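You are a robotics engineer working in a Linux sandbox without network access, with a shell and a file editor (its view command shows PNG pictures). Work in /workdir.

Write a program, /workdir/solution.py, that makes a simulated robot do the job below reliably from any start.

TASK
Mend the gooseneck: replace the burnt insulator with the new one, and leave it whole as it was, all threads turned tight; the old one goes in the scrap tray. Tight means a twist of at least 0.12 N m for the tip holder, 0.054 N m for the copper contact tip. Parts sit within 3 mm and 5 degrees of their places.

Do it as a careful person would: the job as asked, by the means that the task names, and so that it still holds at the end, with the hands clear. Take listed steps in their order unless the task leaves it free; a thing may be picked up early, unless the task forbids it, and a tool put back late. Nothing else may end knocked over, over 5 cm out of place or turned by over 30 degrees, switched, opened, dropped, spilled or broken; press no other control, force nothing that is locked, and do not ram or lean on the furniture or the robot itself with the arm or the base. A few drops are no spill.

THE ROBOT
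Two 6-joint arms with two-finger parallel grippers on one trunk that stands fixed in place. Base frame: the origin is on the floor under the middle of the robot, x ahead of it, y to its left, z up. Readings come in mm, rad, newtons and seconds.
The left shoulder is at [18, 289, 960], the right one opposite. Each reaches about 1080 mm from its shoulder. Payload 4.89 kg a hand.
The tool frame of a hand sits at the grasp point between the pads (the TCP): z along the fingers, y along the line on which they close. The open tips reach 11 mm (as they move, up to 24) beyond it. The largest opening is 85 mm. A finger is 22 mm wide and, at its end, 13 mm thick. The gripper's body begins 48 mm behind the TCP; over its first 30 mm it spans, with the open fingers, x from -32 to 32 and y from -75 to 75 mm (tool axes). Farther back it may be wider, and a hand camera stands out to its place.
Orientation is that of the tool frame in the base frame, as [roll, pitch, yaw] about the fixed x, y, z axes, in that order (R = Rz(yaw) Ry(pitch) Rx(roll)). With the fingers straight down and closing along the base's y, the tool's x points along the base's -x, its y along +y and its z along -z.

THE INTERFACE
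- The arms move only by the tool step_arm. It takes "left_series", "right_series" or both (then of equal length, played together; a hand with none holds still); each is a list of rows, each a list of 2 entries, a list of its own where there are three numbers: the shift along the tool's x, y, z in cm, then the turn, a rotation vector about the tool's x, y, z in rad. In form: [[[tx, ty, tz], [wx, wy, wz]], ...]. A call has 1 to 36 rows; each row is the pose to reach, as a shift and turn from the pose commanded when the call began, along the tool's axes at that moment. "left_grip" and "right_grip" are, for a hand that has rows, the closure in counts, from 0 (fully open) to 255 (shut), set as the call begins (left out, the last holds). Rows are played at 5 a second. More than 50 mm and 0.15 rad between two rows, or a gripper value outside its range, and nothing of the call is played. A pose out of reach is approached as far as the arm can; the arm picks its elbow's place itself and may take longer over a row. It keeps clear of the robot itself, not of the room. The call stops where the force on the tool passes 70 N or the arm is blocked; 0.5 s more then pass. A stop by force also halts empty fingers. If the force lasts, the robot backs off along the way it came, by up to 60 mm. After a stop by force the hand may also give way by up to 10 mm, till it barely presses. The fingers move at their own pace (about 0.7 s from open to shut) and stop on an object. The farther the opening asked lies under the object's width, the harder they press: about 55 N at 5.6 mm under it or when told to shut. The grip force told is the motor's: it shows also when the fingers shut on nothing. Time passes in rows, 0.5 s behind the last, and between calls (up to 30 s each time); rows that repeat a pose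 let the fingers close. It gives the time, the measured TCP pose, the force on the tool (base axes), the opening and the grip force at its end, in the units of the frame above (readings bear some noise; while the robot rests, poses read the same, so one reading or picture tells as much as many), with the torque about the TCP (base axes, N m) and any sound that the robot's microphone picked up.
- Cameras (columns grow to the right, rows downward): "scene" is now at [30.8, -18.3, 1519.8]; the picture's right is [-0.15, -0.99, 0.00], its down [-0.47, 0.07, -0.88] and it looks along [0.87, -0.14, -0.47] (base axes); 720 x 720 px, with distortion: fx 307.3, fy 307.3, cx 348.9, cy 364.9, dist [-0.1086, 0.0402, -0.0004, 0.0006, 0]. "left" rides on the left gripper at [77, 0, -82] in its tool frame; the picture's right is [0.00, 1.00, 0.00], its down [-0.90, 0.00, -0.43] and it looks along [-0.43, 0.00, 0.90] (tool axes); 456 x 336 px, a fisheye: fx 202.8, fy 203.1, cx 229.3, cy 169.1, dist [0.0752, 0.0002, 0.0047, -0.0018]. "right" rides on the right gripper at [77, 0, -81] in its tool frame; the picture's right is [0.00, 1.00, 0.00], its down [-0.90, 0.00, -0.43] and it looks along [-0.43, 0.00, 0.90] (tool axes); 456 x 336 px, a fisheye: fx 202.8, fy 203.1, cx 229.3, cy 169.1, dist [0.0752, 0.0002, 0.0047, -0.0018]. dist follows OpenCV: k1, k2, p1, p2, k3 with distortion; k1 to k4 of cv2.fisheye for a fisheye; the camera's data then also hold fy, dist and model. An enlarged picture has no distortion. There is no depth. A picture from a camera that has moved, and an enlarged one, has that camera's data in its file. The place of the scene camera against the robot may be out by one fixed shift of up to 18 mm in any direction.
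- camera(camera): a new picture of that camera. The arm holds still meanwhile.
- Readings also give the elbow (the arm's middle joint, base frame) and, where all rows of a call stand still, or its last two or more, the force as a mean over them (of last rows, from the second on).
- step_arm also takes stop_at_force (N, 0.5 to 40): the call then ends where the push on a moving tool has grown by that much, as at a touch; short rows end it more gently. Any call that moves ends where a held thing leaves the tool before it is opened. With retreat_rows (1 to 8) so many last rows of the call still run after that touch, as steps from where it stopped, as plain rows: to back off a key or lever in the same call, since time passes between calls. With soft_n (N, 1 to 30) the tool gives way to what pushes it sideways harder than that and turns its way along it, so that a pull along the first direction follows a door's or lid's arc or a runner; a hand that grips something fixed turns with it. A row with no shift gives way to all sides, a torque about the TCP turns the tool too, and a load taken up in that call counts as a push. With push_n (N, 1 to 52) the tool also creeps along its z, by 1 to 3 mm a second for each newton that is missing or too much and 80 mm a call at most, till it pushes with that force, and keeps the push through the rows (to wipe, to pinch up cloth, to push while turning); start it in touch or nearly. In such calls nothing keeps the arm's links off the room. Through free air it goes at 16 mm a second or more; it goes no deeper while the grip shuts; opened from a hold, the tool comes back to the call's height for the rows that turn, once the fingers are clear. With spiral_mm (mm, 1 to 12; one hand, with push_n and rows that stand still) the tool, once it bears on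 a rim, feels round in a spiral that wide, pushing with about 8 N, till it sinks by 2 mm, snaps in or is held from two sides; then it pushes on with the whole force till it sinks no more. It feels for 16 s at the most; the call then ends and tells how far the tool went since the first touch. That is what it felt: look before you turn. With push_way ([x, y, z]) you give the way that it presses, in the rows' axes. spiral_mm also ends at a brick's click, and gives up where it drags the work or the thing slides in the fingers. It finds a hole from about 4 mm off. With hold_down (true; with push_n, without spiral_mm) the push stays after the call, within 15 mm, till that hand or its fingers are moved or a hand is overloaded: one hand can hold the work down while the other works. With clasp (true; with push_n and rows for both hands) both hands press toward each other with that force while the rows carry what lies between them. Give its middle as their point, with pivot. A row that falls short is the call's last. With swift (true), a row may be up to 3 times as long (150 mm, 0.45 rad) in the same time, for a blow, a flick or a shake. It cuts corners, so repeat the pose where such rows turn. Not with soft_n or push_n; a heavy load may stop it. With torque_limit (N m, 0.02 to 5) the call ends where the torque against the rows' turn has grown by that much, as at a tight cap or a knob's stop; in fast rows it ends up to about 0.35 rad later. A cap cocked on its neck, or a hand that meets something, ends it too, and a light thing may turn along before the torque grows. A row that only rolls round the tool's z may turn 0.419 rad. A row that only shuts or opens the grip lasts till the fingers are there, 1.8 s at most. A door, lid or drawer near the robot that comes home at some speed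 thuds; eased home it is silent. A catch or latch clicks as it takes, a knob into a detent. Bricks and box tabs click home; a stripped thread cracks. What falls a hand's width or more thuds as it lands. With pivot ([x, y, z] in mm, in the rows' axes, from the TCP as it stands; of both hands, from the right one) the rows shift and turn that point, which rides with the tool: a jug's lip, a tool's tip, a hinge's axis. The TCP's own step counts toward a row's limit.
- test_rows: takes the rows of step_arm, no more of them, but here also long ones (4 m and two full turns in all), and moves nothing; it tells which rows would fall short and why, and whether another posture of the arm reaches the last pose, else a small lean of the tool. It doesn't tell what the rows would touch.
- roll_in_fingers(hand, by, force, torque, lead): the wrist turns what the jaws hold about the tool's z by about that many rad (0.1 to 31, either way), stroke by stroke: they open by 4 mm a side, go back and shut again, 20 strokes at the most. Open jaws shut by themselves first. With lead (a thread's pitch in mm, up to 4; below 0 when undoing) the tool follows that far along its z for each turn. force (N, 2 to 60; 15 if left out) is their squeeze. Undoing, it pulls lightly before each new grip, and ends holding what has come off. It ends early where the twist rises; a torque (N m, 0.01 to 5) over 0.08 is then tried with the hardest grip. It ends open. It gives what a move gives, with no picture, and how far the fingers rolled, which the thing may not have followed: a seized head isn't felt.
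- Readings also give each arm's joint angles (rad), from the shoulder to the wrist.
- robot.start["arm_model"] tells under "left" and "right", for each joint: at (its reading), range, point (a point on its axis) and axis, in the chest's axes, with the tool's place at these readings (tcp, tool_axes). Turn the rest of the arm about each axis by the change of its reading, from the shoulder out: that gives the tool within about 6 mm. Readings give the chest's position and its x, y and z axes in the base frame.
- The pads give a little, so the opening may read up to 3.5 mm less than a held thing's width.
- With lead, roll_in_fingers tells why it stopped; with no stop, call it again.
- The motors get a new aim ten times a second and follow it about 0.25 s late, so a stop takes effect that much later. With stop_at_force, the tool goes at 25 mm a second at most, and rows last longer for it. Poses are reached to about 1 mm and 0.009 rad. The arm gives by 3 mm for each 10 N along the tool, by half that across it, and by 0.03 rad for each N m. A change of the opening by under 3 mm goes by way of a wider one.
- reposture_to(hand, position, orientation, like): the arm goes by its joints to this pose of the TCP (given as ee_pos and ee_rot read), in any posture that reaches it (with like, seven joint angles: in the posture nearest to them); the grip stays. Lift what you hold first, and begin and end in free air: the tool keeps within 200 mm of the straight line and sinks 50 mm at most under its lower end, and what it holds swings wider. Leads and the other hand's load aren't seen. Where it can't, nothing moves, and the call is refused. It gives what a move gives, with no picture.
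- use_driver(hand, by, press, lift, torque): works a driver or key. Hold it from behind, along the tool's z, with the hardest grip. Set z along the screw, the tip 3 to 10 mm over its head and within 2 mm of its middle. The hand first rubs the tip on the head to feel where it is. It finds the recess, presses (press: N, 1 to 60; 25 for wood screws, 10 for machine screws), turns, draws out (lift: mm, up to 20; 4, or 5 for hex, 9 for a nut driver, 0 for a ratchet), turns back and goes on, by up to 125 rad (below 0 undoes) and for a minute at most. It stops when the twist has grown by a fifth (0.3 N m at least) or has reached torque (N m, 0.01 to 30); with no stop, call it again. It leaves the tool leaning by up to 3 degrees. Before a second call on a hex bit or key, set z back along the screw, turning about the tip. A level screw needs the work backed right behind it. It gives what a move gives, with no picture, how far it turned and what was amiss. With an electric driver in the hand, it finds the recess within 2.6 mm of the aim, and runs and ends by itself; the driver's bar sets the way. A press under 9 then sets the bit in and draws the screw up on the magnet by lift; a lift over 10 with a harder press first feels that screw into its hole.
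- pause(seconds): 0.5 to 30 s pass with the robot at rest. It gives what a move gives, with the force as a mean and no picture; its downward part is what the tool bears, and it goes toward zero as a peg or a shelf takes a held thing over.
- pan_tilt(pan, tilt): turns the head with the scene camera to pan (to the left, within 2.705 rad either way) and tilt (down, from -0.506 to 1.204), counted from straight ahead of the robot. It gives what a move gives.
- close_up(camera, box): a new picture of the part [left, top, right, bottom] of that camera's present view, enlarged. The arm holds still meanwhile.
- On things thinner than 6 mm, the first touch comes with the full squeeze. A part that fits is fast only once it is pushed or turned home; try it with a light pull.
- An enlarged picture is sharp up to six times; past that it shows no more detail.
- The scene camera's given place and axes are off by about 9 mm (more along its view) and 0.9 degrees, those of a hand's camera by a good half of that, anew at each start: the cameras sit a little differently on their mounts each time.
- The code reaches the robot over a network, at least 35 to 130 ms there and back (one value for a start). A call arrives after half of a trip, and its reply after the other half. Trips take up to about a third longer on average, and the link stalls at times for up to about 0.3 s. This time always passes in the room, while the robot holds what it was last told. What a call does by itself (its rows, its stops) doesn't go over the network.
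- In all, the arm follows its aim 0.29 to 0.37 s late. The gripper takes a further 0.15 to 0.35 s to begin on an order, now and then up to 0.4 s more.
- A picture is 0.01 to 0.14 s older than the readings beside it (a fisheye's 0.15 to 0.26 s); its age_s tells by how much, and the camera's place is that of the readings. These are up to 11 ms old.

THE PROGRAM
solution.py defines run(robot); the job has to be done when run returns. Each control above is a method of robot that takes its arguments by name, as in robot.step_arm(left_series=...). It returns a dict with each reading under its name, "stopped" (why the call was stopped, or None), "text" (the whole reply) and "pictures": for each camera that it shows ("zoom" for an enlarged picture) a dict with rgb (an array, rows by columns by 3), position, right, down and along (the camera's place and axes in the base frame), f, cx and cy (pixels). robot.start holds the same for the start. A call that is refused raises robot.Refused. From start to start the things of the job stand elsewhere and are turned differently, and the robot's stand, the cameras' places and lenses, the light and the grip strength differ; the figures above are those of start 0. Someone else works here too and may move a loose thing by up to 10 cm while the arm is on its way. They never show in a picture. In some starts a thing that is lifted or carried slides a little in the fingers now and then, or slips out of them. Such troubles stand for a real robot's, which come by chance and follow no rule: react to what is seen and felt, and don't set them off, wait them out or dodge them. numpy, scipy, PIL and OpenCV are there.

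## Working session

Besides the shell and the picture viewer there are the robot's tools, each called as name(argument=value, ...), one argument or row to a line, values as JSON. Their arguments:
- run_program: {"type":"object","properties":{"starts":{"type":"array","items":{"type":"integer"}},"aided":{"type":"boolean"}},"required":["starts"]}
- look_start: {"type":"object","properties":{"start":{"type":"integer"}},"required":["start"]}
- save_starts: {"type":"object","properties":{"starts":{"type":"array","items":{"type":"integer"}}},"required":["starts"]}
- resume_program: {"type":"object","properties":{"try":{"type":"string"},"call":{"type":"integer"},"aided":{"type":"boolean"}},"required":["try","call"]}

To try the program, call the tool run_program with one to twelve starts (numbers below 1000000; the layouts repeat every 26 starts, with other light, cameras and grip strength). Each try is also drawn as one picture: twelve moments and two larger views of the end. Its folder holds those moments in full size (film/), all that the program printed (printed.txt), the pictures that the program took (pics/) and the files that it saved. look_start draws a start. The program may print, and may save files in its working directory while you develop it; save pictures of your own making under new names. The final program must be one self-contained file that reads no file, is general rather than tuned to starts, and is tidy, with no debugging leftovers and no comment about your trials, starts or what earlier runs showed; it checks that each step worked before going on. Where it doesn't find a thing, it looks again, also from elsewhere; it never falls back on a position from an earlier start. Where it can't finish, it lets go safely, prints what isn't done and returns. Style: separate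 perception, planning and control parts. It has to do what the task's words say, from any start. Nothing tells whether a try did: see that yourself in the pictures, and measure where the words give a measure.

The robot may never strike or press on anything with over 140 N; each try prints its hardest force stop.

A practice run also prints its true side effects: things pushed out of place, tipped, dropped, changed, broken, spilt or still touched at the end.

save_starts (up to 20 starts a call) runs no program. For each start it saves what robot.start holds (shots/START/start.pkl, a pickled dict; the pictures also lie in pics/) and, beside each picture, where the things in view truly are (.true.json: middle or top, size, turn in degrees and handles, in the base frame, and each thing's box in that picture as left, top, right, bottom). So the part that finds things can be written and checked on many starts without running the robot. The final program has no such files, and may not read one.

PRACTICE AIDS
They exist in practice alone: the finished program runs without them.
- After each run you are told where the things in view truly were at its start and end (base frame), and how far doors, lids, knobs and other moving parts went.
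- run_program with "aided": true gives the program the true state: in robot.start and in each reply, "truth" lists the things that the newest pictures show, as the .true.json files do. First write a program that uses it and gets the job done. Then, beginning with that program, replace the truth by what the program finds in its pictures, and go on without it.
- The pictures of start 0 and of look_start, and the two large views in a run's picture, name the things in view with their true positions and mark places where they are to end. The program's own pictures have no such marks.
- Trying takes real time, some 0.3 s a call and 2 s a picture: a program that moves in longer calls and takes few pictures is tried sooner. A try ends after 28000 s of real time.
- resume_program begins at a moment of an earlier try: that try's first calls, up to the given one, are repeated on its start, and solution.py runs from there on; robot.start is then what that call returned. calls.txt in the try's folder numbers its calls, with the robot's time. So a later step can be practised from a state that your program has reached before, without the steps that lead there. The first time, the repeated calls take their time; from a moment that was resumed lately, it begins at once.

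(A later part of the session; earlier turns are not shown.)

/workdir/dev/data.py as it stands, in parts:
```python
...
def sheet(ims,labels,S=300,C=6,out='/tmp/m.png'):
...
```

```bash
cd /workdir/dev; cat src/5_*
```

```text
# ----------------------------------------------------------------------------
# Control
# ----------------------------------------------------------------------------

class Link:
    """The robot and its latest readings."""

    def __init__(self, robot):
        self.robot, self.readings = robot, dict(robot.start)
        self.at_rest = True

    def call(self, name, **arguments):
        try:
            reply = getattr(self.robot, name)(**arguments)
        except self.robot.Refused as refusal:
            raise Trouble(f"the robot refused: {refusal}") from refusal
        self.readings.update(reply)
        self.at_rest = name != "step_arm"
        return reply


class Arm:
    """One arm with its gripper and its camera."""

    STILL = (np.zeros(3), np.zeros(3))

    def __init__(self, link, side, room):
        self.link, self.side, self.load = link, side, None
        start = link.robot.start
        shoulder = start["chest position"] + np.dot(start["arm_model"][side]["point"][0], start["chest axes"])
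        self.planner, self.eye = Planner(room, shoulder), Eye(start["pictures"][side], self.tool)
        self.rest = Stance(shoulder + REST, 0.0)
        self._resync()

    def read(self, name):
        return self.link.readings[f"{self.side}_{name}"]

    @property
    def tool(self):
        return Pose(self.read("ee_pos"), Rotation.from_euler("xyz", self.read("ee_rot")).as_matrix())

    @property
    def opening(self):
        return self.read("opening")

    @property
    def holding(self):
        return self.opening > (0.7 * self.load.width if self.load else 3) and self.read("gripper_force") > 5

    @property
    def carried(self):
        """The pose of the load."""
        return self.tool @ self.load.hold

    def _resync(self):
        """Take the measured pose as the commanded one, as the robot does after a stop."""
        self.commanded, joints = self.tool, self.read("joint angles")
        x, y, z = self.commanded.axes.T
        roughly = self.planner.inward * (joints[0] - joints[6])
        yaw = roughly + wrapped(math.atan2(-y[0], y[1]) - roughly)
        self.aim = Stance(self.commanded.origin, yaw, math.atan2(-x[2], -z[2]))

    def _play(self, rows, end, expected_stop=None, **options):
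        """Play rows that lead to the stance `end`; True if they ended early in the expected way."""
        series = [[(np.asarray(shift) / 10).tolist(), np.asarray(twist).tolist()] for shift, twist in rows]
        reply = self.link.call("step_arm", **{f"{self.side}_series": series}, **options)
        stop, fell_short = reply["stopped"], "out of reach" in reply["text"]
        self.aim, self.commanded = end, end.pose
        if stop or fell_short or "soft_n" in options or "push_n" in options:
            self._resync()
        if self.load and not self.holding:
            raise Trouble("it slipped out of the fingers")
        if stop and (expected_stop is None or expected_stop not in stop):
            raise Trouble(stop)
        if fell_short and not stop and self.aim.effort(end) > 20:
            raise Trouble("the arm fell short of its goal")
        return bool(stop)

    def _follow(self, stances, **options):
        steps = [self.commanded.inverse() @ stance.pose for stance in stances]
        rows = [(step.origin, Rotation.from_matrix(step.axes).as_rotvec()) for step in steps]
        shift, twist = rows[0]
        lead_in = np.linspace(0, 1, math.ceil(np.linalg.norm(twist) / 0.14) + 1)[1:-1]
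        rows = [(share * shift, share * twist) for share in lead_in] + rows
        return self._play(rows, stances[-1], "as much as was asked", **options)

    def move(self, goal, pace=40.0, **options):
        """Go straight to a stance at `pace` mm a row, slowing at the end; True if a touch ended the move."""
        distance, angle = self.aim.gap(goal)
        longest = 1 / max(1, distance / pace, angle / 0.13)
        shares, step = [1.0], min(longest, 3 / max(3, distance))
        while shares[0] - step > 1e-6:
            shares.insert(0, shares[0] - step)
            step = min(longest, 2.2 * step)
        stances = [self.aim.toward(goal, share) for share in shares]
        return any(self._follow(stances[k:k + 22], **options) for k in range(0, len(stances), 22))

    def travel(self, goal, opening=None):
        """Go to a stance round everything that is known, the empty fingers at that opening."""
        if opening is not None and not self.load and abs(opening - self.opening) > 3:
            self.set_fingers(opening)
        for stop in self.planner.route(self.aim, goal, self.opening, self.load):
            self.move(stop, 20 if self.load else 40)

    def settle(self, goal):
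        """Take out the last error of position."""
        if self.aim.gap(goal)[1] > 0.01:
            self.move(goal, 6)
        for gain in (1, 0.7, 0.7, 0.7):
            error = self.tool.origin - goal.position
            if abs(error).max() < 0.6:
                return
            self._follow([self.aim.shifted(-gain * error)])

    def descend(self, goal):
        """Move down into a narrow place, making sure that nothing is met."""
        if self.move(goal, 6, stop_at_force=5):
            raise Trouble("the hand met something on its way down")
        self.settle(goal)

    def touch_down(self, stance, doubt):
        """Lower the hand until it feels the ground that is expected at that stance; False if it does not."""
        return (self.move(stance.shifted(UP * 4), 6, stop_at_force=3)
                or self.move(stance.shifted(-UP * doubt), 1.2, stop_at_force=2.5))

    def press(self, force):
        """Push straight down with that force, feeling round for the way in."""
        way = (self.commanded.axes.T @ -UP).tolist()
        self._play([self.STILL] * 3, self.aim, "", push_n=force, spiral_mm=3, push_way=way)

    def roll(self, angle, rise=0.0, rate=0.41, **options):
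        """Turn the upright hand to the left by that angle as it rises; True if a twist ended the move."""
        shares = np.linspace(0, 1, math.ceil(abs(angle) / rate) + 1)[1:]
        end = Stance(self.aim.position + UP * rise, self.aim.yaw + angle, self.aim.lean)
        return self._play([(-UP * rise * share, -UP * angle * share) for share in shares], end,
                          "the torque grew", **options)

    def twist(self):
        """The mean twist with which the hand turns to the right."""
        return np.mean([self.link.call("pause", seconds=0.5)[f"{self.side}_torque"][2] for _ in range(5)])

    def comes_free(self):
        """Pull lightly at the load; it is left raised a little if it follows."""
        start, height = self.aim, self.tool.origin[2]
        if not self.move(start.shifted(UP * 6), 1.5, stop_at_force=5) and self.tool.origin[2] > height + 4:
            return True
        self.move(start)
        return False

    def set_fingers(self, opening):
        counts = int(np.clip(round((WIDE_OPEN - opening) * 3), 0, 255))
        self._follow([self.aim], **{f"{self.side}_grip": counts})

    def take_hold(self, load):
        self.set_fingers(0 if load.part.entry else load.width - 7)
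        if not self.holding or not 0.7 * load.width < self.opening < 1.17 * load.width + 1.5:
            raise Trouble("the fingers did not close on it")
        self.load = load

    def release(self, play=12.0):
        width, self.load = self.load.width, None
        self.set_fingers(width + play)

    def look(self, points=None):
        """A wide picture, or one enlarged round these points."""
        if not self.link.at_rest:
            self.link.call("pause", seconds=0.5)
        if points is None:
            picture = self.link.call("camera", camera=self.side)["pictures"][self.side]
        else:
            box = self.eye.box_round(points, self.tool)
            picture = self.link.call("close_up", camera=self.side, box=box)["pictures"]["zoom"]
        return View(picture, self.eye, self.tool, self.opening)

    def check_hold(self):
        """See whether the load has slid in the fingers, and allow for it."""
        part, skin = self.load.part, self.carried.to_world(self.load.part.shape.skin)
        view = self.look(np.concatenate([skin, skin - UP * min(part.shape.length / 2, 30)]))
        self.load = replace(self.load, hold=find_in_hand(view, part, self.load.hold))


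def surroundings(point, half):
    return point + lattice((-half, half), (-half, half), [0])


class Scout:
    """Moves the cameras about to keep the knowledge of the room true."""

    SURVEY_PLACES = ((600, -330, 1150), (620, -130, 1130), (560, 40, 1180), (560, -520, 1180), (450, -250, 1280))
    SIDES_AND_LEANS = ((0, 0.6), (1.6, 0.35), (2.6, -0.35), (0, 0.15), (-1.5, 0.35), (-2.6, -0.2))

    def __init__(self, room, right, left):
        self.room, self.right, self.left = room, right, left

    def use(self, arm):
        """Make way for an arm by sending the other one to rest."""
        other = self.left if arm is self.right else self.right
        if other.aim.gap(other.rest)[0] > 20:
            other.travel(other.rest)
        return arm

    def nearer(self, point):
        """The arm that has the shorter way to a point; the right one, which does the fitting, if both are near."""
        return self.right if point[1] < 100 else self.left

    def survey(self):
        """Find the neck, calibrate both cameras on it, and map the bench."""
        wide = self._find_neck(self.use(self.right))
        self._chart(wide)
        views = self._views_of_neck(self.right, 165, self.SIDES_AND_LEANS, wide)
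        self._calibrate(views, (10, 10, 15, 0.05))
        self._chart(wide)
        self._feel_bench_height(self.right)
        self._calibrate(views, (3, 3, 0.1, 0.02))
        views = self._views_of_neck(self.use(self.left), 230, ((0, 0.6), (1.2, 0.35), (-1.2, 0.35)), wide)
        self._calibrate(views, (1e-3, 1e-3, 1e-3, 1e-5))
        self._chart(wide)
        self.find_fixture(self.left, TRAY)

    def _find_neck(self, arm):
        wide = []
        for place in self.SURVEY_PLACES:
            arm.travel(Stance(np.array(place, float), 0.0, 0.1), WIDE_OPEN)
            wide.append(arm.look())
            for spot in blue_spots(wide[-1], wide[:-1]):
                neck = find_neck(arm.look(surroundings(spot, 170)), spot)
                if neck:
                    self.room.set_neck(neck)
                    return wide
        raise Trouble("the neck is not in sight")

    def _chart(self, wide):
        room = self.room
        room.map = BenchMap(wide, room.neck)
        room.leaflet = room.map.leaflet()
        for shape, rough in ((BLOCK, room.map.block()), (TRAY, room.map.tray())):
            if rough:
                room.fixtures[shape] = rough

    def _views_of_neck(self, arm, distance, sides_and_leans, wide):
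        """Enlarged views of the neck from several sides; a wide view from each is added to `wide`."""
        views, neck = [], self.room.neck
        for side, lean in sides_and_leans:
            stance = arm.planner.lookout(neck.origin + 100 * UP, distance, side, lean, size=250)
            if stance:
                arm.travel(stance, WIDE_OPEN)
                views.append(arm.look(neck.to_world(WHOLE_NECK.skin)))
                wide.append(arm.look())
        return views

    def _calibrate(self, views, neck_spread):
        neck = calibrate(views, self.room.neck, neck_spread) if views else None
        if neck is None:
            raise Trouble("the neck's outline does not fit the pictures")
        self.room.set_neck(neck)

    def _feel_bench_height(self, arm):
        """Touch the block's top with shut fingers, as pictures tell heights least well."""
        top = self.find_fixture(arm, BLOCK).to_world(UP * BLOCK.height)
        top[2] = self.room.neck.origin[2] + BLOCK.height
        touching = Stance(top + FINGERTIP * UP, arm.planner.ahead(top))
        arm.travel(touching.shifted(UP * 20), 0)
        if not arm.touch_down(touching.shifted(UP * 3), 10):
            raise Trouble("the block was not felt")
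        self.room.set_neck(self.room.neck.shifted(UP * (arm.tool.origin - touching.position)[2]))
        arm.move(touching.shifted(UP * HOVER))

    def find_fixture(self, arm, shape):
        """Look where the block or the tray is now."""
        guess = self.room.fixtures.get(shape)
        if guess is None:
            raise Trouble("the block or the scrap tray is not in sight")
        for distance, doubt, side in ((120, 40, 0.0), (250, 120, 0.0), (250, 120, 1.6)):
            stance = arm.planner.lookout(guess.origin, distance, side, size=90)
            if stance:
                arm.travel(stance)
                view = arm.look(surroundings(guess.origin, shape.half.max() + doubt))
                pose = find_fixture([view], shape, guess, doubt)
                if pose:
                    self.room.fixtures[shape] = pose
                    return pose
        raise Trouble("the block or the scrap tray is not where it was")

    def see(self, arm, part, doubt):
        """Look from where the hand is, at a part that should be near its known place."""
        guess = self.room.places[part]
        skin = guess.to_world(part.shape.skin)
        view = arm.look(np.concatenate([skin + corner for corner in surroundings(0, doubt)]))
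        pose, fit = find_near([view], part, guess, doubt)
        if fit < SEEN * (1 if pose.axis[2] > 0.99 else 0.75):
            raise Trouble("it is not where it was")
        self.room.places[part] = pose
        return pose

    def see_on_neck(self, part, from_here=False):
        """Whether the part is on the neck, seen from up to three sides; notes how high it sits."""
        arm, seat, views = self.use(self.right), self.room.seat(part), []
        room_above = part.mouth - part.seat + 3
        skin = seat.to_world(part.shape.skin)
        for side in ([None] if from_here else []) + [0.0, 1.2, -1.2]:
            if side is not None:
                top = seat.origin + UP * part.shape.length
                stance = arm.planner.lookout(top, 75, side, 0.42, size=100, opening=50)
                if stance is None:
                    continue
                arm.travel(stance, 50)
            views.append(arm.look(np.concatenate([skin, skin + UP * min(room_above, 35)])))
            pose, fit = find_on_axis(views, part, seat, room_above)
            rise = self.room.rise(part, pose)
            seated = rise < 2 and pose.axis[2] > math.cos(0.07)
            if fit > SEEN + 0.05 and (seated or len(views) > 1):
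                self.room.places[part] = self.room.seat(part, 0.0 if seated else max(rise, 0.1))
                return True
        return False

    def search(self, part):
        """Look for a part, first where it was last known and then farther and from other sides."""
        room = self.room
        last = room.places.pop(part, None) or room.map.white_spot() or room.neck
        was_over_neck = apart(last.origin, room.neck.origin) < 70 and room.rise(part, last) > -10
        for count, (spot, side) in enumerate(room.search_spots(last.origin)):
            if was_over_neck and count in (0, 4, 16) and self.see_on_neck(part):
                return
            ground = room.open_ground(part, spot + lattice(span(104, 2), span(104, 2), [0]))
            arm = self.nearer(spot)
            stance = arm.planner.lookout(spot, 230, side, size=130) if len(ground) > 1000 else None
            if stance:
                self.use(arm).travel(stance, WIDE_OPEN)
                pose, fit = self._likeliest([arm.look(surroundings(spot, 125))], part, ground, (0, 90, 180))
                if fit > SEEN * 0.75 and self._confirm(arm, part, pose.to_world(part.shape.middle)):
                    return
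        raise Lost(f"the {part.name} is nowhere to be seen")

    def _likeliest(self, views, part, ground, tilts):
        """The best pose for the part over these ground points that has its colour too, and how well it fits."""
        guesses = candidates(views, part, ground, np.radians(tilts))
        for view in views:
            bench = self.room.map.cells[self.room.map.elbow_room > 8]
            wood = view.colours(bench[view.sees(bench)] if view.sees(bench).sum() > 20 else ground)
            guesses = [pose for pose in guesses if has_tint(view, part, pose, np.median(wood, 0))]
        return best_fit(views, part, guesses)

    def _confirm(self, arm, part, middle):
        """Take a close look from two sides at something that may be the part."""
        views, size = [], part.shape.length / 2 + 20
        for side in (-0.9, 0.9, 2.4, -2.4):
            stance = len(views) < 2 and arm.planner.lookout(middle, 80 + size, side, 0.15, size=size, opening=60)
            if stance and (not views or arm.aim.effort(stance) > 60):
                arm.travel(stance, 60)
                views.append(arm.look(surroundings(middle, size + 20)))
        if not views:
            return False
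        ground = self.room.open_ground(part, middle + lattice(span(18, 2), span(18, 2), [0]))
        rises = (0, 7, 14, -TIP_SHANK) if part is TIP else (0, 7, 14)
        ground = np.concatenate([ground + UP * rise for rise in rises])
        pose, fit = self._likeliest(views, part, ground, (0, 20, 70, 90, 110, 180))
        if fit < SEEN or np.mean([view.weakest_side(part.shape, pose) for view in views]) < SEEN / 2:
            return False
        self.room.places[part] = pose
        return True
```

```bash
cd /workdir/dev; cat src/3_*
```

```text
# ----------------------------------------------------------------------------
# Perception
# ----------------------------------------------------------------------------

SEEN = 0.4      # share of an outline that has to lie on edges for a thing to count as seen
SEAT_SPREAD = (4, 4, 8, 0.01, 0.01, 0.01)   # how far a camera may sit from where it is told


def told_frame(picture):
    return Pose(picture["position"], np.array([picture[key] for key in ("right", "down", "along")], float).T)


def tone(colours, wood):
    """Brightness, redness and blueness of colours against that of the bench."""
    ratio = np.log((colours + 4) / (wood + 4))
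    return np.stack([ratio.mean(-1), ratio[..., 0] - ratio[..., 1], ratio[..., 2] - ratio[..., 1]], -1)


class Lens:
    """Maps points of a camera's frame to pixels, and pixels to rays."""

    def __init__(self, picture):
        self.size = np.array(picture["rgb"].shape[1::-1])
        self.focal = np.array([picture["f"], picture.get("fy", picture["f"])])
        self.centre = np.array([picture["cx"], picture["cy"]]) - 0.5
        self.bend = [*picture["dist"][::-1], 1] if picture.get("model") == "fisheye" else None

    def _radius(self, angle):
        return np.tan(angle) if self.bend is None else angle * np.polyval(self.bend, angle ** 2)

    def project(self, local):
        aside = np.hypot(local[..., :1], local[..., 1:2]) + 1e-9
        angle = np.minimum(np.arctan2(aside, local[..., 2:]), 1.5)
        return local[..., :2] / aside * self._radius(angle) * self.focal + self.centre

    def ray(self, pixel):
        flat, angles = (pixel - self.centre) / self.focal, np.linspace(0, 1.5, 300)
        angle = np.interp(np.linalg.norm(flat), self._radius(angles), angles)
        return np.append(unit(flat) * math.sin(angle), math.cos(angle))


class Eye:
    """A hand camera, with what has been learnt of how it truly sits on the hand."""

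    def __init__(self, picture, tool):
        self.lens, self.told = Lens(picture), tool.inverse() @ told_frame(picture)
        self.error = np.zeros(6)

    def corrected(self, told):
        return told @ Pose(self.error[:3], turn(self.error[3:]))

    def frame(self, tool):
        return self.corrected(tool @ self.told)

    def box_round(self, points, tool):
        """The square of the wide picture that holds these points."""
        pixels = self.lens.project(self.frame(tool).to_local(points))
        low, high = pixels.min(0), pixels.max(0)
        half = np.clip((high - low).max() / 2 + 8, 38, self.lens.size.min() / 2)
        centre = np.clip((low + high) / 2, half, self.lens.size - half)
        return [int(value) for value in (*(centre - half), *(centre + half))]


class View:
    """One picture of a hand camera."""

    DIRECTIONS = 12

    def __init__(self, picture, eye, tool, opening):
        self.eye, self.tool, self.opening = eye, tool, opening
        self.lens, self.told = Lens(picture), told_frame(picture)
        self.rgb = cv2.GaussianBlur(np.float32(picture["rgb"]), (0, 0), 1.0)

    @property
    def camera(self):
        return self.eye.corrected(self.told)

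    def project(self, points):
        return self.lens.project(self.camera.to_local(points))

    def grain(self, point):
        """The size of a pixel at a point, in mm."""
        return self.camera.to_local(point)[2] / self.lens.focal[0]

    def cell(self, pixels):
        whole = np.clip(np.rint(pixels), 0, self.lens.size - 1).astype(int)
        return whole[..., 1], whole[..., 0]

    def colours(self, points):
        return self.rgb[self.cell(self.project(points))]

    def sees(self, points):
        """Which points are in the picture and not behind the hand."""
        pixels, eye = self.project(points), self.tool.to_local(self.camera.origin)
        boxes = finger_boxes(self.opening)
        way = (self.tool.to_local(points) - eye)[..., None, None, :] + 1e-9
        cuts = (np.concatenate([boxes, boxes * (1, -1, 1)]) - eye) / way
        enter, leave = cuts.min(-2).max(-1), cuts.max(-2).min(-1)
        hidden = ((enter < leave) & (enter > 0) & (enter < 0.97)).any(-1)
        framed = ((pixels > 1) & (pixels < self.lens.size - 2)).all(-1)
        return framed & ~hidden & (unit(self.camera.to_local(points))[..., 2] > 0.52)

    @cached_property
    def _nearest_edges(self):
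        """For each direction and pixel, where the nearest sharp edge of that direction is."""
        light = cv2.GaussianBlur(self.rgb.mean(2), (0, 0), 4)[..., None] + 25
        dx, dy = (cv2.Sobel(self.rgb, cv2.CV_32F, *order, scale=1 / 8) / light for order in ((1, 0), (0, 1)))
        xx, yy, xy = (dx * dx).sum(2), (dy * dy).sum(2), (dx * dy).sum(2)
        strength = np.sqrt((xx + yy + np.hypot(xx - yy, 2 * xy)) / 2)
        angle = np.arctan2(2 * xy, xx - yy) / 2
        (rows, cols), nx, ny = np.indices(strength.shape, np.float32), np.cos(angle), np.sin(angle)
        ahead, behind, far_ahead, far_behind = (
            cv2.remap(strength, cols + k * nx, rows + k * ny, cv2.INTER_LINEAR) for k in (1, -1, 3, -3))
        floor = max(0.016, 3 * np.percentile(strength, 25))
        sharp = (strength - (far_ahead + far_behind) / 2 > floor) | (strength > 6 * floor)
        ridge = sharp & (strength > ahead) & (strength >= behind)
        offset = (ahead - behind) / (2 * (2 * strength - ahead - behind) + 1e-9)
        exact = np.dstack([cols + offset * nx, rows + offset * ny])
        nearest = np.full((self.DIRECTIONS, *exact.shape), -1e4, np.float32)
        for k in range(self.DIRECTIONS):
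            edge = ridge & (abs(np.sin(angle - k * math.pi / self.DIRECTIONS)) < 0.33)
            if edge.any():
                labels = cv2.distanceTransformWithLabels(np.uint8(~edge), cv2.DIST_L2, 3,
                                                         labelType=cv2.DIST_LABEL_PIXEL)[1]
                nearest[k] = exact[edge][labels - 1]
        return nearest

    def to_edges(self, pixels, normals):
        """The steps from pixels to the nearest edges that face like `normals`."""
        direction = np.rint(np.arctan2(normals[:, 1], normals[:, 0]) * self.DIRECTIONS / math.pi).astype(int)
        return self._nearest_edges[(direction % self.DIRECTIONS, *self.cell(pixels))] - pixels

    def outline(self, shape, pose):
        """The shape's own points on the edges that show, with their pixels and normals."""
        points, tangents = shape.edges(pose.to_local(self.camera.origin))
        shown = self.sees(pose.to_world(points))
        points, tangents = points[shown], tangents[shown]
        pixels = self.project(pose.to_world(points))
        along = self.project(pose.to_world(points + 0.01 * tangents)) - pixels
        return points, pixels, unit(along[:, ::-1] * (1, -1))

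    def _closeness(self, pixels, normals, reach):
        """From 1 for pixels on an edge to 0 for those out of reach of any."""
        return np.clip(1 - (self.to_edges(pixels, normals) ** 2).sum(-1) / max(2.0, reach) ** 2, 0, 1)

    def agreement(self, shape, pose, shifts=np.zeros((1, 3)), reach=0.6):
        """For each shift of the pose, the share of the outline that lies within reach of edges."""
        points, _, normals = self.outline(shape, pose)
        if len(points) < 20:
            return np.zeros(len(shifts))
        every, grain = len(points) * len(shifts) // 600_000 + 1, self.grain(pose.to_world(shape.middle))
        pixels = self.project(pose.to_world(points[::every]) + shifts[:, None])
        return self._closeness(pixels, normals[::every], reach / grain).mean(1)

    def weakest_side(self, shape, pose):
        """The agreement of that side of the outline which fits worst; one stray edge cannot raise it."""
        _, pixels, normals = self.outline(shape, pose)
        if len(pixels) < 20:
            return 0.0
        closeness = self._closeness(pixels, normals, 0.6 / self.grain(pose.to_world(shape.middle)))
        ways = np.linalg.svd(pixels - pixels.mean(0), full_matrices=False)[0].T
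        return min(closeness[way >= np.percentile(way, 62)].mean() for way in (*ways, *-ways))


def agreement(views, shape, pose, *scanned):
    return np.mean([view.agreement(shape, pose, *scanned) for view in views], 0)


def refine(views, shape, place, start, spread, expected=None):
    """Fit the numbers that `place` turns into the shape's pose, to the edges of the views."""
    numbers, spread = np.array(start, float), np.array(spread, float)
    expected = numbers.copy() if expected is None else expected
    for reach in (2.0, 1.4, 1.0, 0.8, 0.6, 0.6):
        pose, matrix, pull = place(numbers), np.eye(len(spread)), (expected - numbers) / spread
        for view, (points, pixels, normals) in [(view, view.outline(shape, pose)) for view in views]:
            moved = [view.project(place(numbers + nudge).to_world(points)) for nudge in np.diag(spread * 1e-3)]
            slopes = ((moved - pixels) * normals).sum(-1) * 1e3
            steps, grain = view.to_edges(pixels, normals), view.grain(place(numbers).to_world(shape.middle))
            weights = np.clip(1 - (steps ** 2).sum(1) / (reach * max(4.0, 1.3 / grain)) ** 2, 0, 1) ** 2
            weights /= 25 * max(0.5, 0.3 / grain) ** 2      # neighbouring points err together
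            matrix += slopes * weights @ slopes.T
            pull += slopes @ (weights * (steps * normals).sum(1))
        numbers += spread * np.linalg.solve(matrix, pull)
    place(numbers)
    return numbers


def adjust(views, shape, pose, spread, axes=np.eye(3)):
    """The pose, shifted along and turned about `axes` by about `spread`, to fit the edges."""
    def place(numbers):
        return pose.turned(axes @ numbers[3:], pose.to_world(shape.middle)).shifted(axes @ numbers[:3])
    return place(refine(views, shape, place, np.zeros(6), spread))


def scan(views, shape, guesses, shifts, reach):
    """The best fitting of all guessed poses under all shifts."""
    poses = [guess.spun(spin) for guess in guesses for spin in shape.spins]
    scores = np.array([agreement(views, shape, pose, shifts, reach) for pose in poses])
    pose, shift = np.unravel_index(scores.argmax(), scores.shape)
    return poses[pose].shifted(shifts[shift])


def blue_rays(view):
    """The directions in which a wide picture shows blue patches, the largest first."""
    shade = tone(view.rgb, np.median(view.rgb[view.rgb.max(2) > 20], 0))
    _, _, stats, centres = cv2.connectedComponentsWithStats(np.uint8((shade[..., 1] < -0.3) & (shade[..., 2] > 0.1)))
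    areas = stats[:, cv2.CC_STAT_AREA]
    return [view.camera.axes @ view.lens.ray(centres[k]) for k in np.argsort(-areas)[:5] if k and areas[k] > 150]


def blue_spots(view, others):
    """Places where the view and another one both show something blue."""
    for other in others:
        for first, second in itertools.product(blue_rays(view), blue_rays(other)):
            baseline = other.camera.origin - view.camera.origin
            depths = np.linalg.lstsq(np.c_[first, -second], baseline, rcond=None)[0]
            miss = np.linalg.norm(np.c_[first, -second] @ depths - baseline)
            if miss < 25 and 150 < depths[0] < 900:
                yield view.camera.origin + depths[0] * first


def neck_fit(views, neck):
    """How well the neck fits: the lesser fit of its two ends, as the plate alone is alike either way round."""
    return min(agreement(views, PLATE, neck)[0], agreement(views, NOZZLE.shape, neck.shifted(UP * NOZZLE.seat))[0])


def find_neck(view, spot):
    """The rough pose of the neck, if this blue spot is its foot: a plate with a copper nozzle over it."""
    middle, poses = PLATE.middle + 15 * UP, []
    wood = np.median(view.colours(spot + lattice(span(120, 10), span(120, 10), [0])), 0)
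    guesses = [Pose.upright(spot - turn(UP * yaw) @ middle, yaw) for yaw in np.arange(0, math.tau, 0.1)]
    rough = scan([view], WHOLE_NECK, guesses, lattice(span(30, 5), span(30, 5), span(20, 20)), 7)
    for half_turn in (0, math.pi):
        guesses = [rough.turned(UP * (half_turn + yaw), rough.to_world(middle)) for yaw in span(0.09, 0.03)]
        pose = scan([view], WHOLE_NECK, guesses, lattice(span(14, 2), span(14, 2), span(20, 5)), 3)
        pose = adjust([view], WHOLE_NECK, pose, (5, 5, 10, 0.01, 0.01, 0.05))
        if view.agreement(PLATE, pose)[0] > SEEN and has_tint(view, NOZZLE, pose.shifted(UP * NOZZLE.seat), wood):
            poses.append(pose)
    pose = max(poses, key=lambda pose: neck_fit([view], pose), default=None)
    return pose and Pose.upright(pose.origin, pose.yaw)


def calibrate(views, neck, neck_spread):
    """Learn how the views' camera sits, along with the neck's pose; None if they do not fit."""
    eye, marks = views[0].eye, WHOLE_NECK.skin[::20]
    expected, spread = np.r_[neck.origin, neck.yaw, np.zeros(6)], np.r_[neck_spread, SEAT_SPREAD]

    def place(numbers):
        eye.error = numbers[4:]
        return Pose.upright(numbers[:3], numbers[3])

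    def apparent(view):
        shifts = lattice(span(24, 2), span(24, 2), span(16, 8)) @ view.camera.axes.T
        pose = scan([view], WHOLE_NECK, [neck], shifts, 3.5)
        return view.project(adjust([view], WHOLE_NECK, pose, (5, 5, 5, 0.02, 0.02, 0.02)).to_world(marks))

    def misfit(numbers):
        points = place(numbers).to_world(marks)
        errors = [(view.project(points) - pixels).ravel() / 4 for view, pixels in zip(views, seen)]
        return np.concatenate([*errors, (numbers - expected) / spread])

    seen = [apparent(view) for view in views]
    numbers = least_squares(misfit, expected, x_scale=spread, loss="soft_l1").x
    for _ in range(2):
        numbers = refine(views, WHOLE_NECK, place, numbers, spread, expected)
    neck = place(numbers)
    return neck if neck_fit(views, neck) > SEEN else None


class BenchMap:
    """The bench round the neck as from above, merged from wide pictures."""

    CELL = 4.0

    def __init__(self, views, neck):
        rows, cols = span(400, self.CELL), span(600, self.CELL)
        self.cells = (neck.origin + lattice(rows, cols, [0])).reshape(len(rows), len(cols), 3)
        round_neck, tones = apart(self.cells, neck.origin) < 220, []
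        for view in views:
            colours, shown = view.colours(self.cells), view.sees(self.cells)
            if (shown & round_neck).sum() > 3000:
                shade = tone(colours, np.median(colours[shown & round_neck], 0))
                tones.append(np.ma.array(shade, mask=np.repeat(~shown[..., None], 3, 2)))
        merged = np.ma.median(np.ma.stack(tones), 0)
        self.bright, self.red, self.blue = np.moveaxis(np.float32(merged.filled(0)), 2, 0)
        self.known = ~np.ma.getmaskarray(merged)[..., 0]
        edges = [Pose.upright(neck.origin, yaw) for yaw in span(0.4, 0.02)]
        edge = scan(views[:2], BENCH_EDGE, edges, lattice(np.arange(-390, -90, 2), [0], [0]), 8)
        self.inland = edge.to_local(self.cells)[..., 0]
        self.plain = (abs(self.red) < 0.2) & (abs(self.blue - self.red) < 0.22) & (self.bright > -0.5)
        free = cv2.medianBlur(np.uint8(self.plain & self.known & (self.inland > 0)), 3)
        self.elbow_room = cv2.distanceTransform(np.pad(free, 1), cv2.DIST_L2, 5)[1:-1, 1:-1] * self.CELL

    def index(self, points):
        whole = np.rint((points - self.cells[0, 0])[..., :2] / self.CELL).astype(int)
        return tuple(np.moveaxis(np.clip(whole, 0, np.array(self.known.shape) - 1), -1, 0))

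    def _patch(self, mask, half, yaws, open_behind=False):
        """The pose of a rectangle that the mask fills, with plain bench round it; None if there is none."""
        side = span(np.hypot(*half) + 20, self.CELL)
        mask, best, pose = np.float32(mask & self.known & (self.inland > 0)), 0.25, None
        for yaw in yaws:
            local = (lattice(side, side, [0]) @ turn(UP * yaw)).reshape(len(side), -1, 3)
            beyond = (abs(local[..., :2]) - half).max(-1)
            inside, rim = beyond < 0, (beyond > 4) & (beyond < 18) & ~(open_behind & (local[..., 0] > 0))
            filled, clear = (cv2.filter2D(image, -1, kernel / kernel.sum(), borderType=cv2.BORDER_CONSTANT)
                             for image, kernel in ((mask, inside), (self.plain * (1 - mask), rim)))
            score = filled * clear
            if score.max() > best:
                best, pose = score.max(), Pose.upright(self.cells.reshape(-1, 3)[score.argmax()], yaw)
        return pose

    def block(self):
        return self._patch((self.bright < -0.45) & (abs(self.red) < 0.3), BLOCK.half + 4, span(math.pi / 2, 0.1))

    def tray(self):
        return self._patch(self.red > 0.35, (75, 75), [0])

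    def leaflet(self):
        pose = self._patch(self._white(), (16, 230), span(0.7, 0.02), open_behind=True)
        return pose and pose @ Pose((-16, 0, 0))

    def white_spot(self):
        within_reach = self.inland < 500
        return self._patch(self._white() & within_reach, (14, 14), [0])

    def _white(self):
        return (self.blue - self.red > 0.08) & (self.bright > -0.1) & (self.red > -0.3)


def find_fixture(views, shape, guess, distance):
    """The pose of a flat thing on the bench within some distance of a guess, or None."""
    side = span(distance, 4)
    pose = scan(views, shape, [guess.spun(yaw) for yaw in span(math.pi / 2, 0.06)], lattice(side, side, [0]), 6)
    pose = adjust(views, shape, pose, (3, 3, 0.2, 1e-4, 1e-4, 0.05))
    return pose if agreement(views, shape, pose)[0] > SEEN * 0.75 else None


def resting_poses(part, tilts):
    """The part at these tilts from upright, its middle over the origin and its lowest point level with it."""
    for tilt in tilts:
        count = max(24, part.shape.length // 2) if math.sin(tilt) > 0.5 else 8 if math.sin(tilt) > 0.01 else 1
        for heading in np.arange(count) * math.tau / count:
            axes = turn(UP * heading) @ turn((0, tilt, 0))
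            if not part.two_way or axes[2, 2] + 1e-3 * math.sin(heading + 0.01) > 0:
                middle, lowest = axes @ part.shape.middle, (part.shape.skin @ axes.T)[:, 2].min()
                yield Pose((-middle[0], -middle[1], -lowest), axes)


def candidates(views, part, ground, tilts):
    """Rough poses in which the part may rest on some of the ground points, the likeliest first."""
    ground, found = ground[views[0].sees(ground + UP * part.shape.radius)], []
    if len(ground) == 0:
        return []
    centre = ground.mean(0)
    for rest in resting_poses(part, tilts):
        scores = agreement(views, part.shape, rest.shifted(centre), ground - centre, 2.5)
        for _ in range(2):
            found.append((scores.max(), rest.shifted(ground[scores.argmax()])))
            scores[apart(ground, ground[scores.argmax()]) < part.width] = 0
    return [pose for _, pose in sorted(found, key=lambda entry: -entry[0])]


def has_tint(view, part, pose, wood):
    """Whether the picture has the part's colour where the part would be."""
    points = pose.to_world(part.shape.middle + 0.8 * (part.shape.skin - part.shape.middle))
    points = points[view.sees(points)]
    if len(points) < 10:
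        return False
    shade = tone(view.colours(points), wood)
    tint = (np.percentile(shade[:, 0], 70), *np.median(shade[:, 1:], 0))
    return bool(np.all(np.greater(tint, part.tint[0]) & np.less(tint, part.tint[1])))


def find_near(views, part, guess, distance):
    """The pose of a resting part within some distance of a guess, and how well it fits."""
    side, flat = span(distance, 0.8), abs(guess.axis[2]) > 0.999
    swings = [0.0] if flat else span(0.11, 2.4 / part.shape.length)
    guesses = [guess.turned(UP * swing, guess.to_world(part.shape.middle)) for swing in swings]
    pose = scan(views, part.shape, guesses, lattice(side, side, [0]), 1.2)
    height, tilt = 3.0 if len(views) > 1 else 0.2, 1e-4 if flat else 0.1
    for _ in range(1 if flat else 2):
        pose = adjust(views, part.shape, pose, (2, 2, height, tilt, tilt, 0.2))
    if not flat and abs(pose.axis[2]) > 0.995:
        level = turn(np.cross(pose.axis, UP * np.sign(pose.axis[2]))) @ pose.axes
        return find_near(views, part, Pose(pose.origin, level), 2)
    return pose, agreement(views, part.shape, pose)[0]


def best_fit(views, part, guesses):
    """The best pose that any of the first few guesses leads to, and how well it fits."""
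    fits = [find_near(views, part, guess, 2.5) for guess in guesses[:6]]
    return max(fits, key=lambda fit: fit[1], default=(None, 0.0))


def find_on_axis(views, part, low, rise):
    """The part's pose when it sits up to `rise` above the pose `low`, and how well it fits there."""
    shifts, tilt = lattice(span(0.7, 0.7), span(0.7, 0.7), np.arange(-3, rise, 0.8)), part.shape.length / 950
    guesses = [low.turned(vector, low.origin) for vector in lattice(span(tilt, 0.03), span(tilt, 0.03), [0])]
    pose = scan(views, part.shape, guesses, shifts, 1.0)
    pose = adjust(views, part.shape, pose, (0.4, 0.4, 2, tilt / 6, tilt / 6, 0.2))
    return pose, agreement(views, part.shape, pose)[0]


def find_in_hand(view, part, hold):
    """The part's pose in the tool frame: `hold`, unless it is plainly seen to have slid or tipped."""
    shape, tool, expected = part.shape, view.tool, view.tool @ hold
    slides = np.arange(-min(shape.length, 35), shape.length / 4, 0.7)[:, None] * UP

    def fitted(tilt, shifts):
        guess = expected.turned(tilt * tool.axes[:, 1], tool.to_world(UP * (FINGERTIP - 2)))
        found = scan([view], shape, [guess], shifts @ turn(tilt * tool.axes[:, 1]).T, 1.0)
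        found = adjust([view], shape, found, (0.5, 0.5, 2, 0.01, 0.05, 0.2), tool.axes)
        return found, view.agreement(shape, found)[0]

    pose, fit = fitted(0.0, np.zeros((1, 3)))
    for tilts in ([0.0], span(0.37, 0.12)):
        other, other_fit = max((fitted(tilt, slides) for tilt in tilts), key=lambda found: found[1])
        if other_fit > fit + 0.1:
            pose, fit = other, other_fit
        if fit > 1.5 * SEEN:
            break
    moved = np.linalg.norm(pose.origin - expected.origin) > 2 or pose.axis @ expected.axis < math.cos(0.06)
    return tool.inverse() @ pose if moved and fit > SEEN else hold
```

```bash
cd /workdir; ls; ls runs 2>/dev/null | tail -8; ls runs/031* 2>/dev/null; cat dev/lib.py dev/data.py dev/t5.py
```

```text
dev
pics
runs
shots
solution.py
start0
031_start316
031_start317
031_start318
031_start319
031_start320
031_start321
031_start322
031_start323
runs/031_start312:
calls.txt
film
film.png
pics
printed.txt
solution.py

runs/031_start313:
calls.txt
film
film.png
pics
printed.txt
solution.py

runs/031_start314:
calls.txt
film
film.png
pics
printed.txt
solution.py

runs/031_start315:
calls.txt
film
film.png
pics
printed.txt
solution.py

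runs/031_start316:
calls.txt
film
film.png
pics
printed.txt
solution.py

runs/031_start317:
calls.txt
film
film.png
pics
printed.txt
solution.py

runs/031_start318:
calls.txt
film
film.png
pics
printed.txt
solution.py

runs/031_start319:
calls.txt
film
film.png
pics
printed.txt
solution.py

runs/031_start320:
calls.txt
film
film.png
pics
printed.txt
solution.py

runs/031_start321:
calls.txt
film
film.png
pics
printed.txt
solution.py

runs/031_start322:
calls.txt
film
film.png
pics
printed.txt
solution.py

runs/031_start323:
calls.txt
film
film.png
pics
printed.txt
solution.py
import glob,sys,time,pickle,types
src=''.join(open(f).read() for f in sorted(glob.glob('/workdir/dev/src/*.py')))
open('/tmp/sol.py','w').write(src)
exec(compile(src,'/tmp/sol.py','exec'))
from data import *
np.set_printoptions(precision=2,suppress=True,linewidth=170)
def tool_of(p,rot): return Pose(p,Rotation.from_euler('xyz',rot).as_matrix())
def eye_of(L,side='right'):
    l=[l for l in L if l.get('side')==side and 'zoom' not in l['file']][0]
    return Eye(load_pic(l['file']),tool_of(l['p'],l['rot']))
def view(l,eye):
    pic=load_pic(l['file']); v=View(pic,eye,tool_of(l['p'],l['rot']),l['opening']); v.raw=pic['rgb']; return v
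def truth(l,name): return [t for t in l['truth'] if name in t['name']][0]
KEY={'nozzle':NOZZLE,'copper':TIP,'diffuser':DIFFUSER,'holder':HOLDER,'sleeve':SLEEVE,'green':SEAL,'burnt':BURNT,'new':NEW}
def draw(v,shape=None,pose=None,S=1,cloud=None):
    im=cv2.resize(np.uint8(getattr(v,'raw',v.rgb)),None,fx=S,fy=S,interpolation=cv2.INTER_CUBIC)
    if shape is not None:
        _,pix,nor=v.outline(shape,pose); d=np.linalg.norm(v.to_edges(pix,nor),axis=1)
        for p,e in zip(pix,d): cv2.circle(im,tuple(int(round(x)) for x in (p+.5)*S-.5),S,(0,255,0) if e<2 else (255,0,0),-1)
    if cloud is not None:
        for p in v.project(cloud): cv2.circle(im,tuple(int(round(x)) for x in np.clip((p+.5)*S-.5,-99,9999)),S,(255,0,255),-1)
    return im
RUNS=[r.split('/')[-1] for r in sorted(glob.glob('/workdir/runs/01[34]*'))]
import glob, json, os, re, numpy as np
from PIL import Image, ImageDraw
def load_pic(f):
    d=json.load(open(f[:-4]+'.json')); d['rgb']=np.array(Image.open(f).convert('RGB'))
    for k in('position','right','down','along'): d[k]=np.array(d[k],float)
    return d
def shots(run):
    run=sorted(glob.glob(f'/workdir/runs/{run}'))[-1]
    log=json.load(open(run+'/log.json'))
    fs=sorted([f for f in glob.glob(run+'/pics/*.png') if not os.path.basename(f).startswith('000_')],key=lambda f:int(os.path.basename(f).split('_')[0]))
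    assert len(fs)==len(log),(len(fs),len(log))
    for l,f in zip(log,fs): l['file']=f
    return log
def sheet(ims,labels,S=300,C=6,out='/tmp/m.png'):
    W=Image.new('RGB',(S*C,S*((len(ims)+C-1)//C)))
    for i,(im,l) in enumerate(zip(ims,labels)):
        if isinstance(im,str): im=Image.open(im).convert('RGB')
        elif isinstance(im,np.ndarray): im=Image.fromarray(im)
        k=S/max(im.size); im=im.resize((int(im.width*k),int(im.height*k)),Image.LANCZOS)
        ImageDraw.Draw(im).text((3,3),l,fill=(255,255,0)); W.paste(im,(i%C*S,i//C*S))
    W.save(out)
from lib import *
import json,os,pickle
from multiprocessing import Pool
mount=Pose((77,0,-81),np.array([[0,1,0],[-0.9,0,-0.435],[-0.435,0,0.9]]).T)
def build(R):
    R=R+'/pics/'
    fs=sorted(glob.glob(R+'*.png'),key=lambda f:int(os.path.basename(f).split('_')[0]))
    eyes={s:Eye(load_pic(R+f'000_{s}.png'),told_frame(load_pic(R+f'000_{s}.png'))@mount.inverse()) for s in('left','right')}
    def V(f,s):
        p=load_pic(f); return View(p,eyes[s],told_frame(p)@mount.inverse(),85)
    fs=[f for f in fs if not os.path.basename(f).startswith('000')]
    wide=[(k,f,'left' if 'left' in os.path.basename(f) else 'right') for k,f in enumerate(fs) if 'zoom' not in f]
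    W=[V(f,s) for k,f,s in wide]
    neck=None
    for spot in blue_spots(W[1],W[:1]):
        neck=find_neck(V(fs[wide[1][0]+1],'right'),spot)
        if neck: break
    if not neck: return None
    zr=[V(fs[k-1],s) for k,f,s in wide[2:] if s=='right' and 'zoom' in fs[k-1]]
    zl=[V(fs[k-1],s) for k,f,s in wide[2:] if s=='left' and 'zoom' in fs[k-1]]
    neck=calibrate(zr,Pose.upright((*neck.origin[:2],740),neck.yaw),(10,10,0.1,0.05))
    if neck is None: return None
    calibrate(zl,neck,(1e-3,1e-3,1e-3,1e-5))
    m=BenchMap(W,neck)
    return dict(neck=(neck.origin,neck.axes),map=m.__dict__)
if __name__=='__main__':
    ds=sorted(glob.glob('/workdir/runs/02[235]_*'))
    with Pool(6) as p: out=p.map(build,ds)
    pickle.dump({d.split('/')[-1]:o for d,o in zip(ds,out) if o},open('maps.pkl','wb')); print(len(ds),sum(o is not None for o in out))
```

View /workdir/runs/031_start318/film.png

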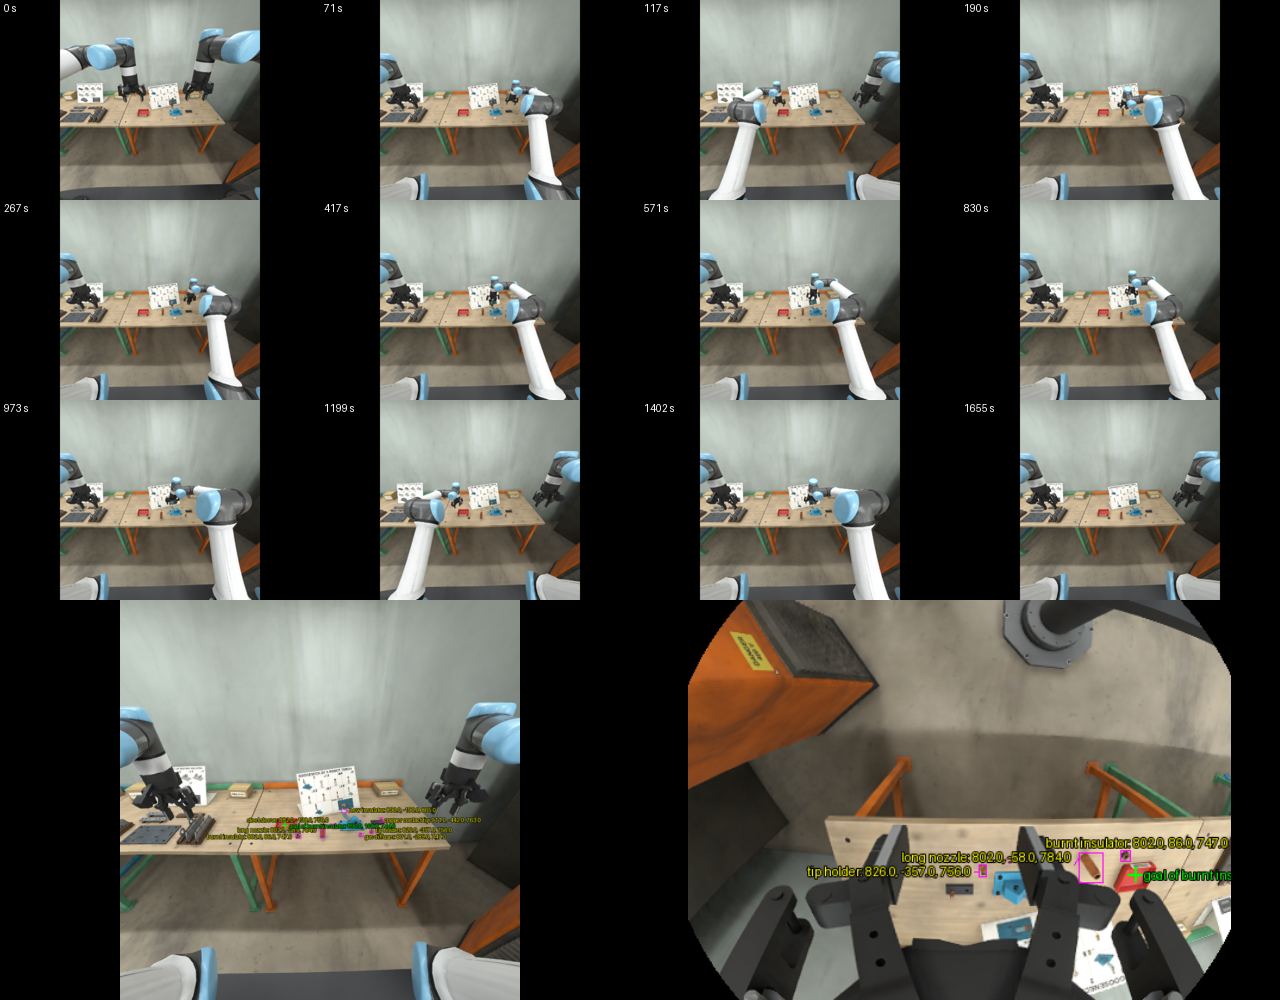

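```bash
cd /workdir/runs; cat 031_start318/printed.txt | head -40; echo; cat 031_start319/printed.txt | head -40; ls 031_start318/pics | tail -30; tail -3 031_start318/calls.txt | cut -c1-300; grep -c . 031_start318/calls.txt
```

```text
While trying to fit the green ring: it slipped out of the fingers.
While trying to fit the steel sleeve: it slipped out of the fingers.
While trying to fit the steel sleeve: the fingers cannot get at it.
While trying to fit the steel sleeve: the fingers cannot get at it.
While trying to fit the steel sleeve: the fingers cannot get at it.
While trying to fit the steel sleeve: the fingers cannot get at it.
While trying to fit the steel sleeve: the fingers cannot get at it.
While trying to fit the steel sleeve: the fingers cannot get at it.
Stopped: could not fit the steel sleeve. Not done: fit the steel sleeve; fit the tip holder; fit the gas diffuser; fit the contact tip; fit the gas nozzle; scrap the burnt insulator.

The tip holder took a twist of 0.27 N m; it needs 0.12 N m.
While trying to fit the gas diffuser: it slipped out of the fingers.
Stopped: the gas diffuser is nowhere to be seen. Not done: fit the gas diffuser; fit the contact tip; fit the gas nozzle; scrap the burnt insulator.
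810_zoom.json
810_zoom.png
814_zoom.json
814_zoom.png
818_zoom.json
818_zoom.png
823_zoom.json
823_zoom.png
828_zoom.json
828_zoom.png
833_zoom.json
833_zoom.png
839_zoom.json
839_zoom.png
844_zoom.json
844_zoom.png
850_zoom.json
850_zoom.png
858_zoom.json
858_zoom.png
863_zoom.json
863_zoom.png
866_zoom.json
866_zoom.png
871_zoom.json
871_zoom.png
876_zoom.json
876_zoom.png
881_zoom.json
881_zoom.png
823 1650.2 s step_arm
824 1654.3 s step_arm
825 1655.1 s step_arm
825
```

```bash
cd /workdir/dev; cat > /tmp/a.py <<'E'
import sys; sys.path.insert(0,'/workdir/dev')
from data import *
R='/workdir/runs/031_start318/pics/'
fs=sorted(glob.glob(R+'*.png'),key=lambda f:int(os.path.basename(f).split('_')[0]))[-8:]
sheet(fs,[os.path.basename(f) for f in fs],S=380,C=4)
E
python /tmp/a.py; python - <<'E'
import pickle
m=pickle.load(open('/workdir/dev/maps.pkl','rb'))
for k,v in m.items(): print(k,int(k.split('start')[1])%26,v['neck'][0].round(0), round(__import__('math').atan2(v['neck'][1][1,0],v['neck'][1][0,0]),2))
E
```

```text
022_start26 0 [ 890. -140.  740.] -1.57
022_start37 11 [ 840. -190.  740.] -1.57
022_start49 23 [840. -91. 740.] -1.57
022_start50 24 [790. -40. 740.] -1.57
022_start52 0 [ 890. -140.  740.] -1.57
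022_start53 1 [ 790. -190.  740.] -1.57
022_start54 2 [790. -40. 740.] -1.57
022_start55 3 [ 890. -140.  740.] -1.57
022_start56 4 [790. -90. 740.] -1.57
022_start58 6 [ 890. -191.  740.] -1.57
023_start100 22 [840. -41. 740.] -1.57
023_start101 23 [840. -90. 740.] -1.57
023_start102 24 [790. -40. 740.] -1.57
023_start103 25 [ 789. -140.  740.] -1.57
023_start104 0 [ 890. -140.  740.] -1.57
023_start105 1 [ 790. -189.  740.] -1.57
023_start106 2 [790. -40. 740.] -1.57
023_start107 3 [ 890. -141.  740.] -1.58
023_start108 4 [790. -90. 740.] -1.57
023_start109 5 [ 840. -140.  740.] -1.57
023_start110 6 [ 890. -190.  740.] -1.57
023_start111 7 [ 840. -140.  740.] -1.57
025_start112 8 [ 790. -140.  740.] -1.57
025_start113 9 [790. -40. 740.] -1.57
025_start115 11 [ 840. -190.  740.] -1.57
025_start116 12 [789. -90. 740.] -1.57
025_start117 13 [840. -40. 740.] -1.57
025_start118 14 [ 790. -140.  740.] -1.57
025_start119 15 [790. -91. 740.] -1.58
025_start120 16 [790. -40. 740.] -1.57
025_start121 17 [840. -41. 740.] -1.57
025_start122 18 [ 840. -190.  740.] -1.57
025_start123 19 [ 890. -191.  740.] -1.57
```

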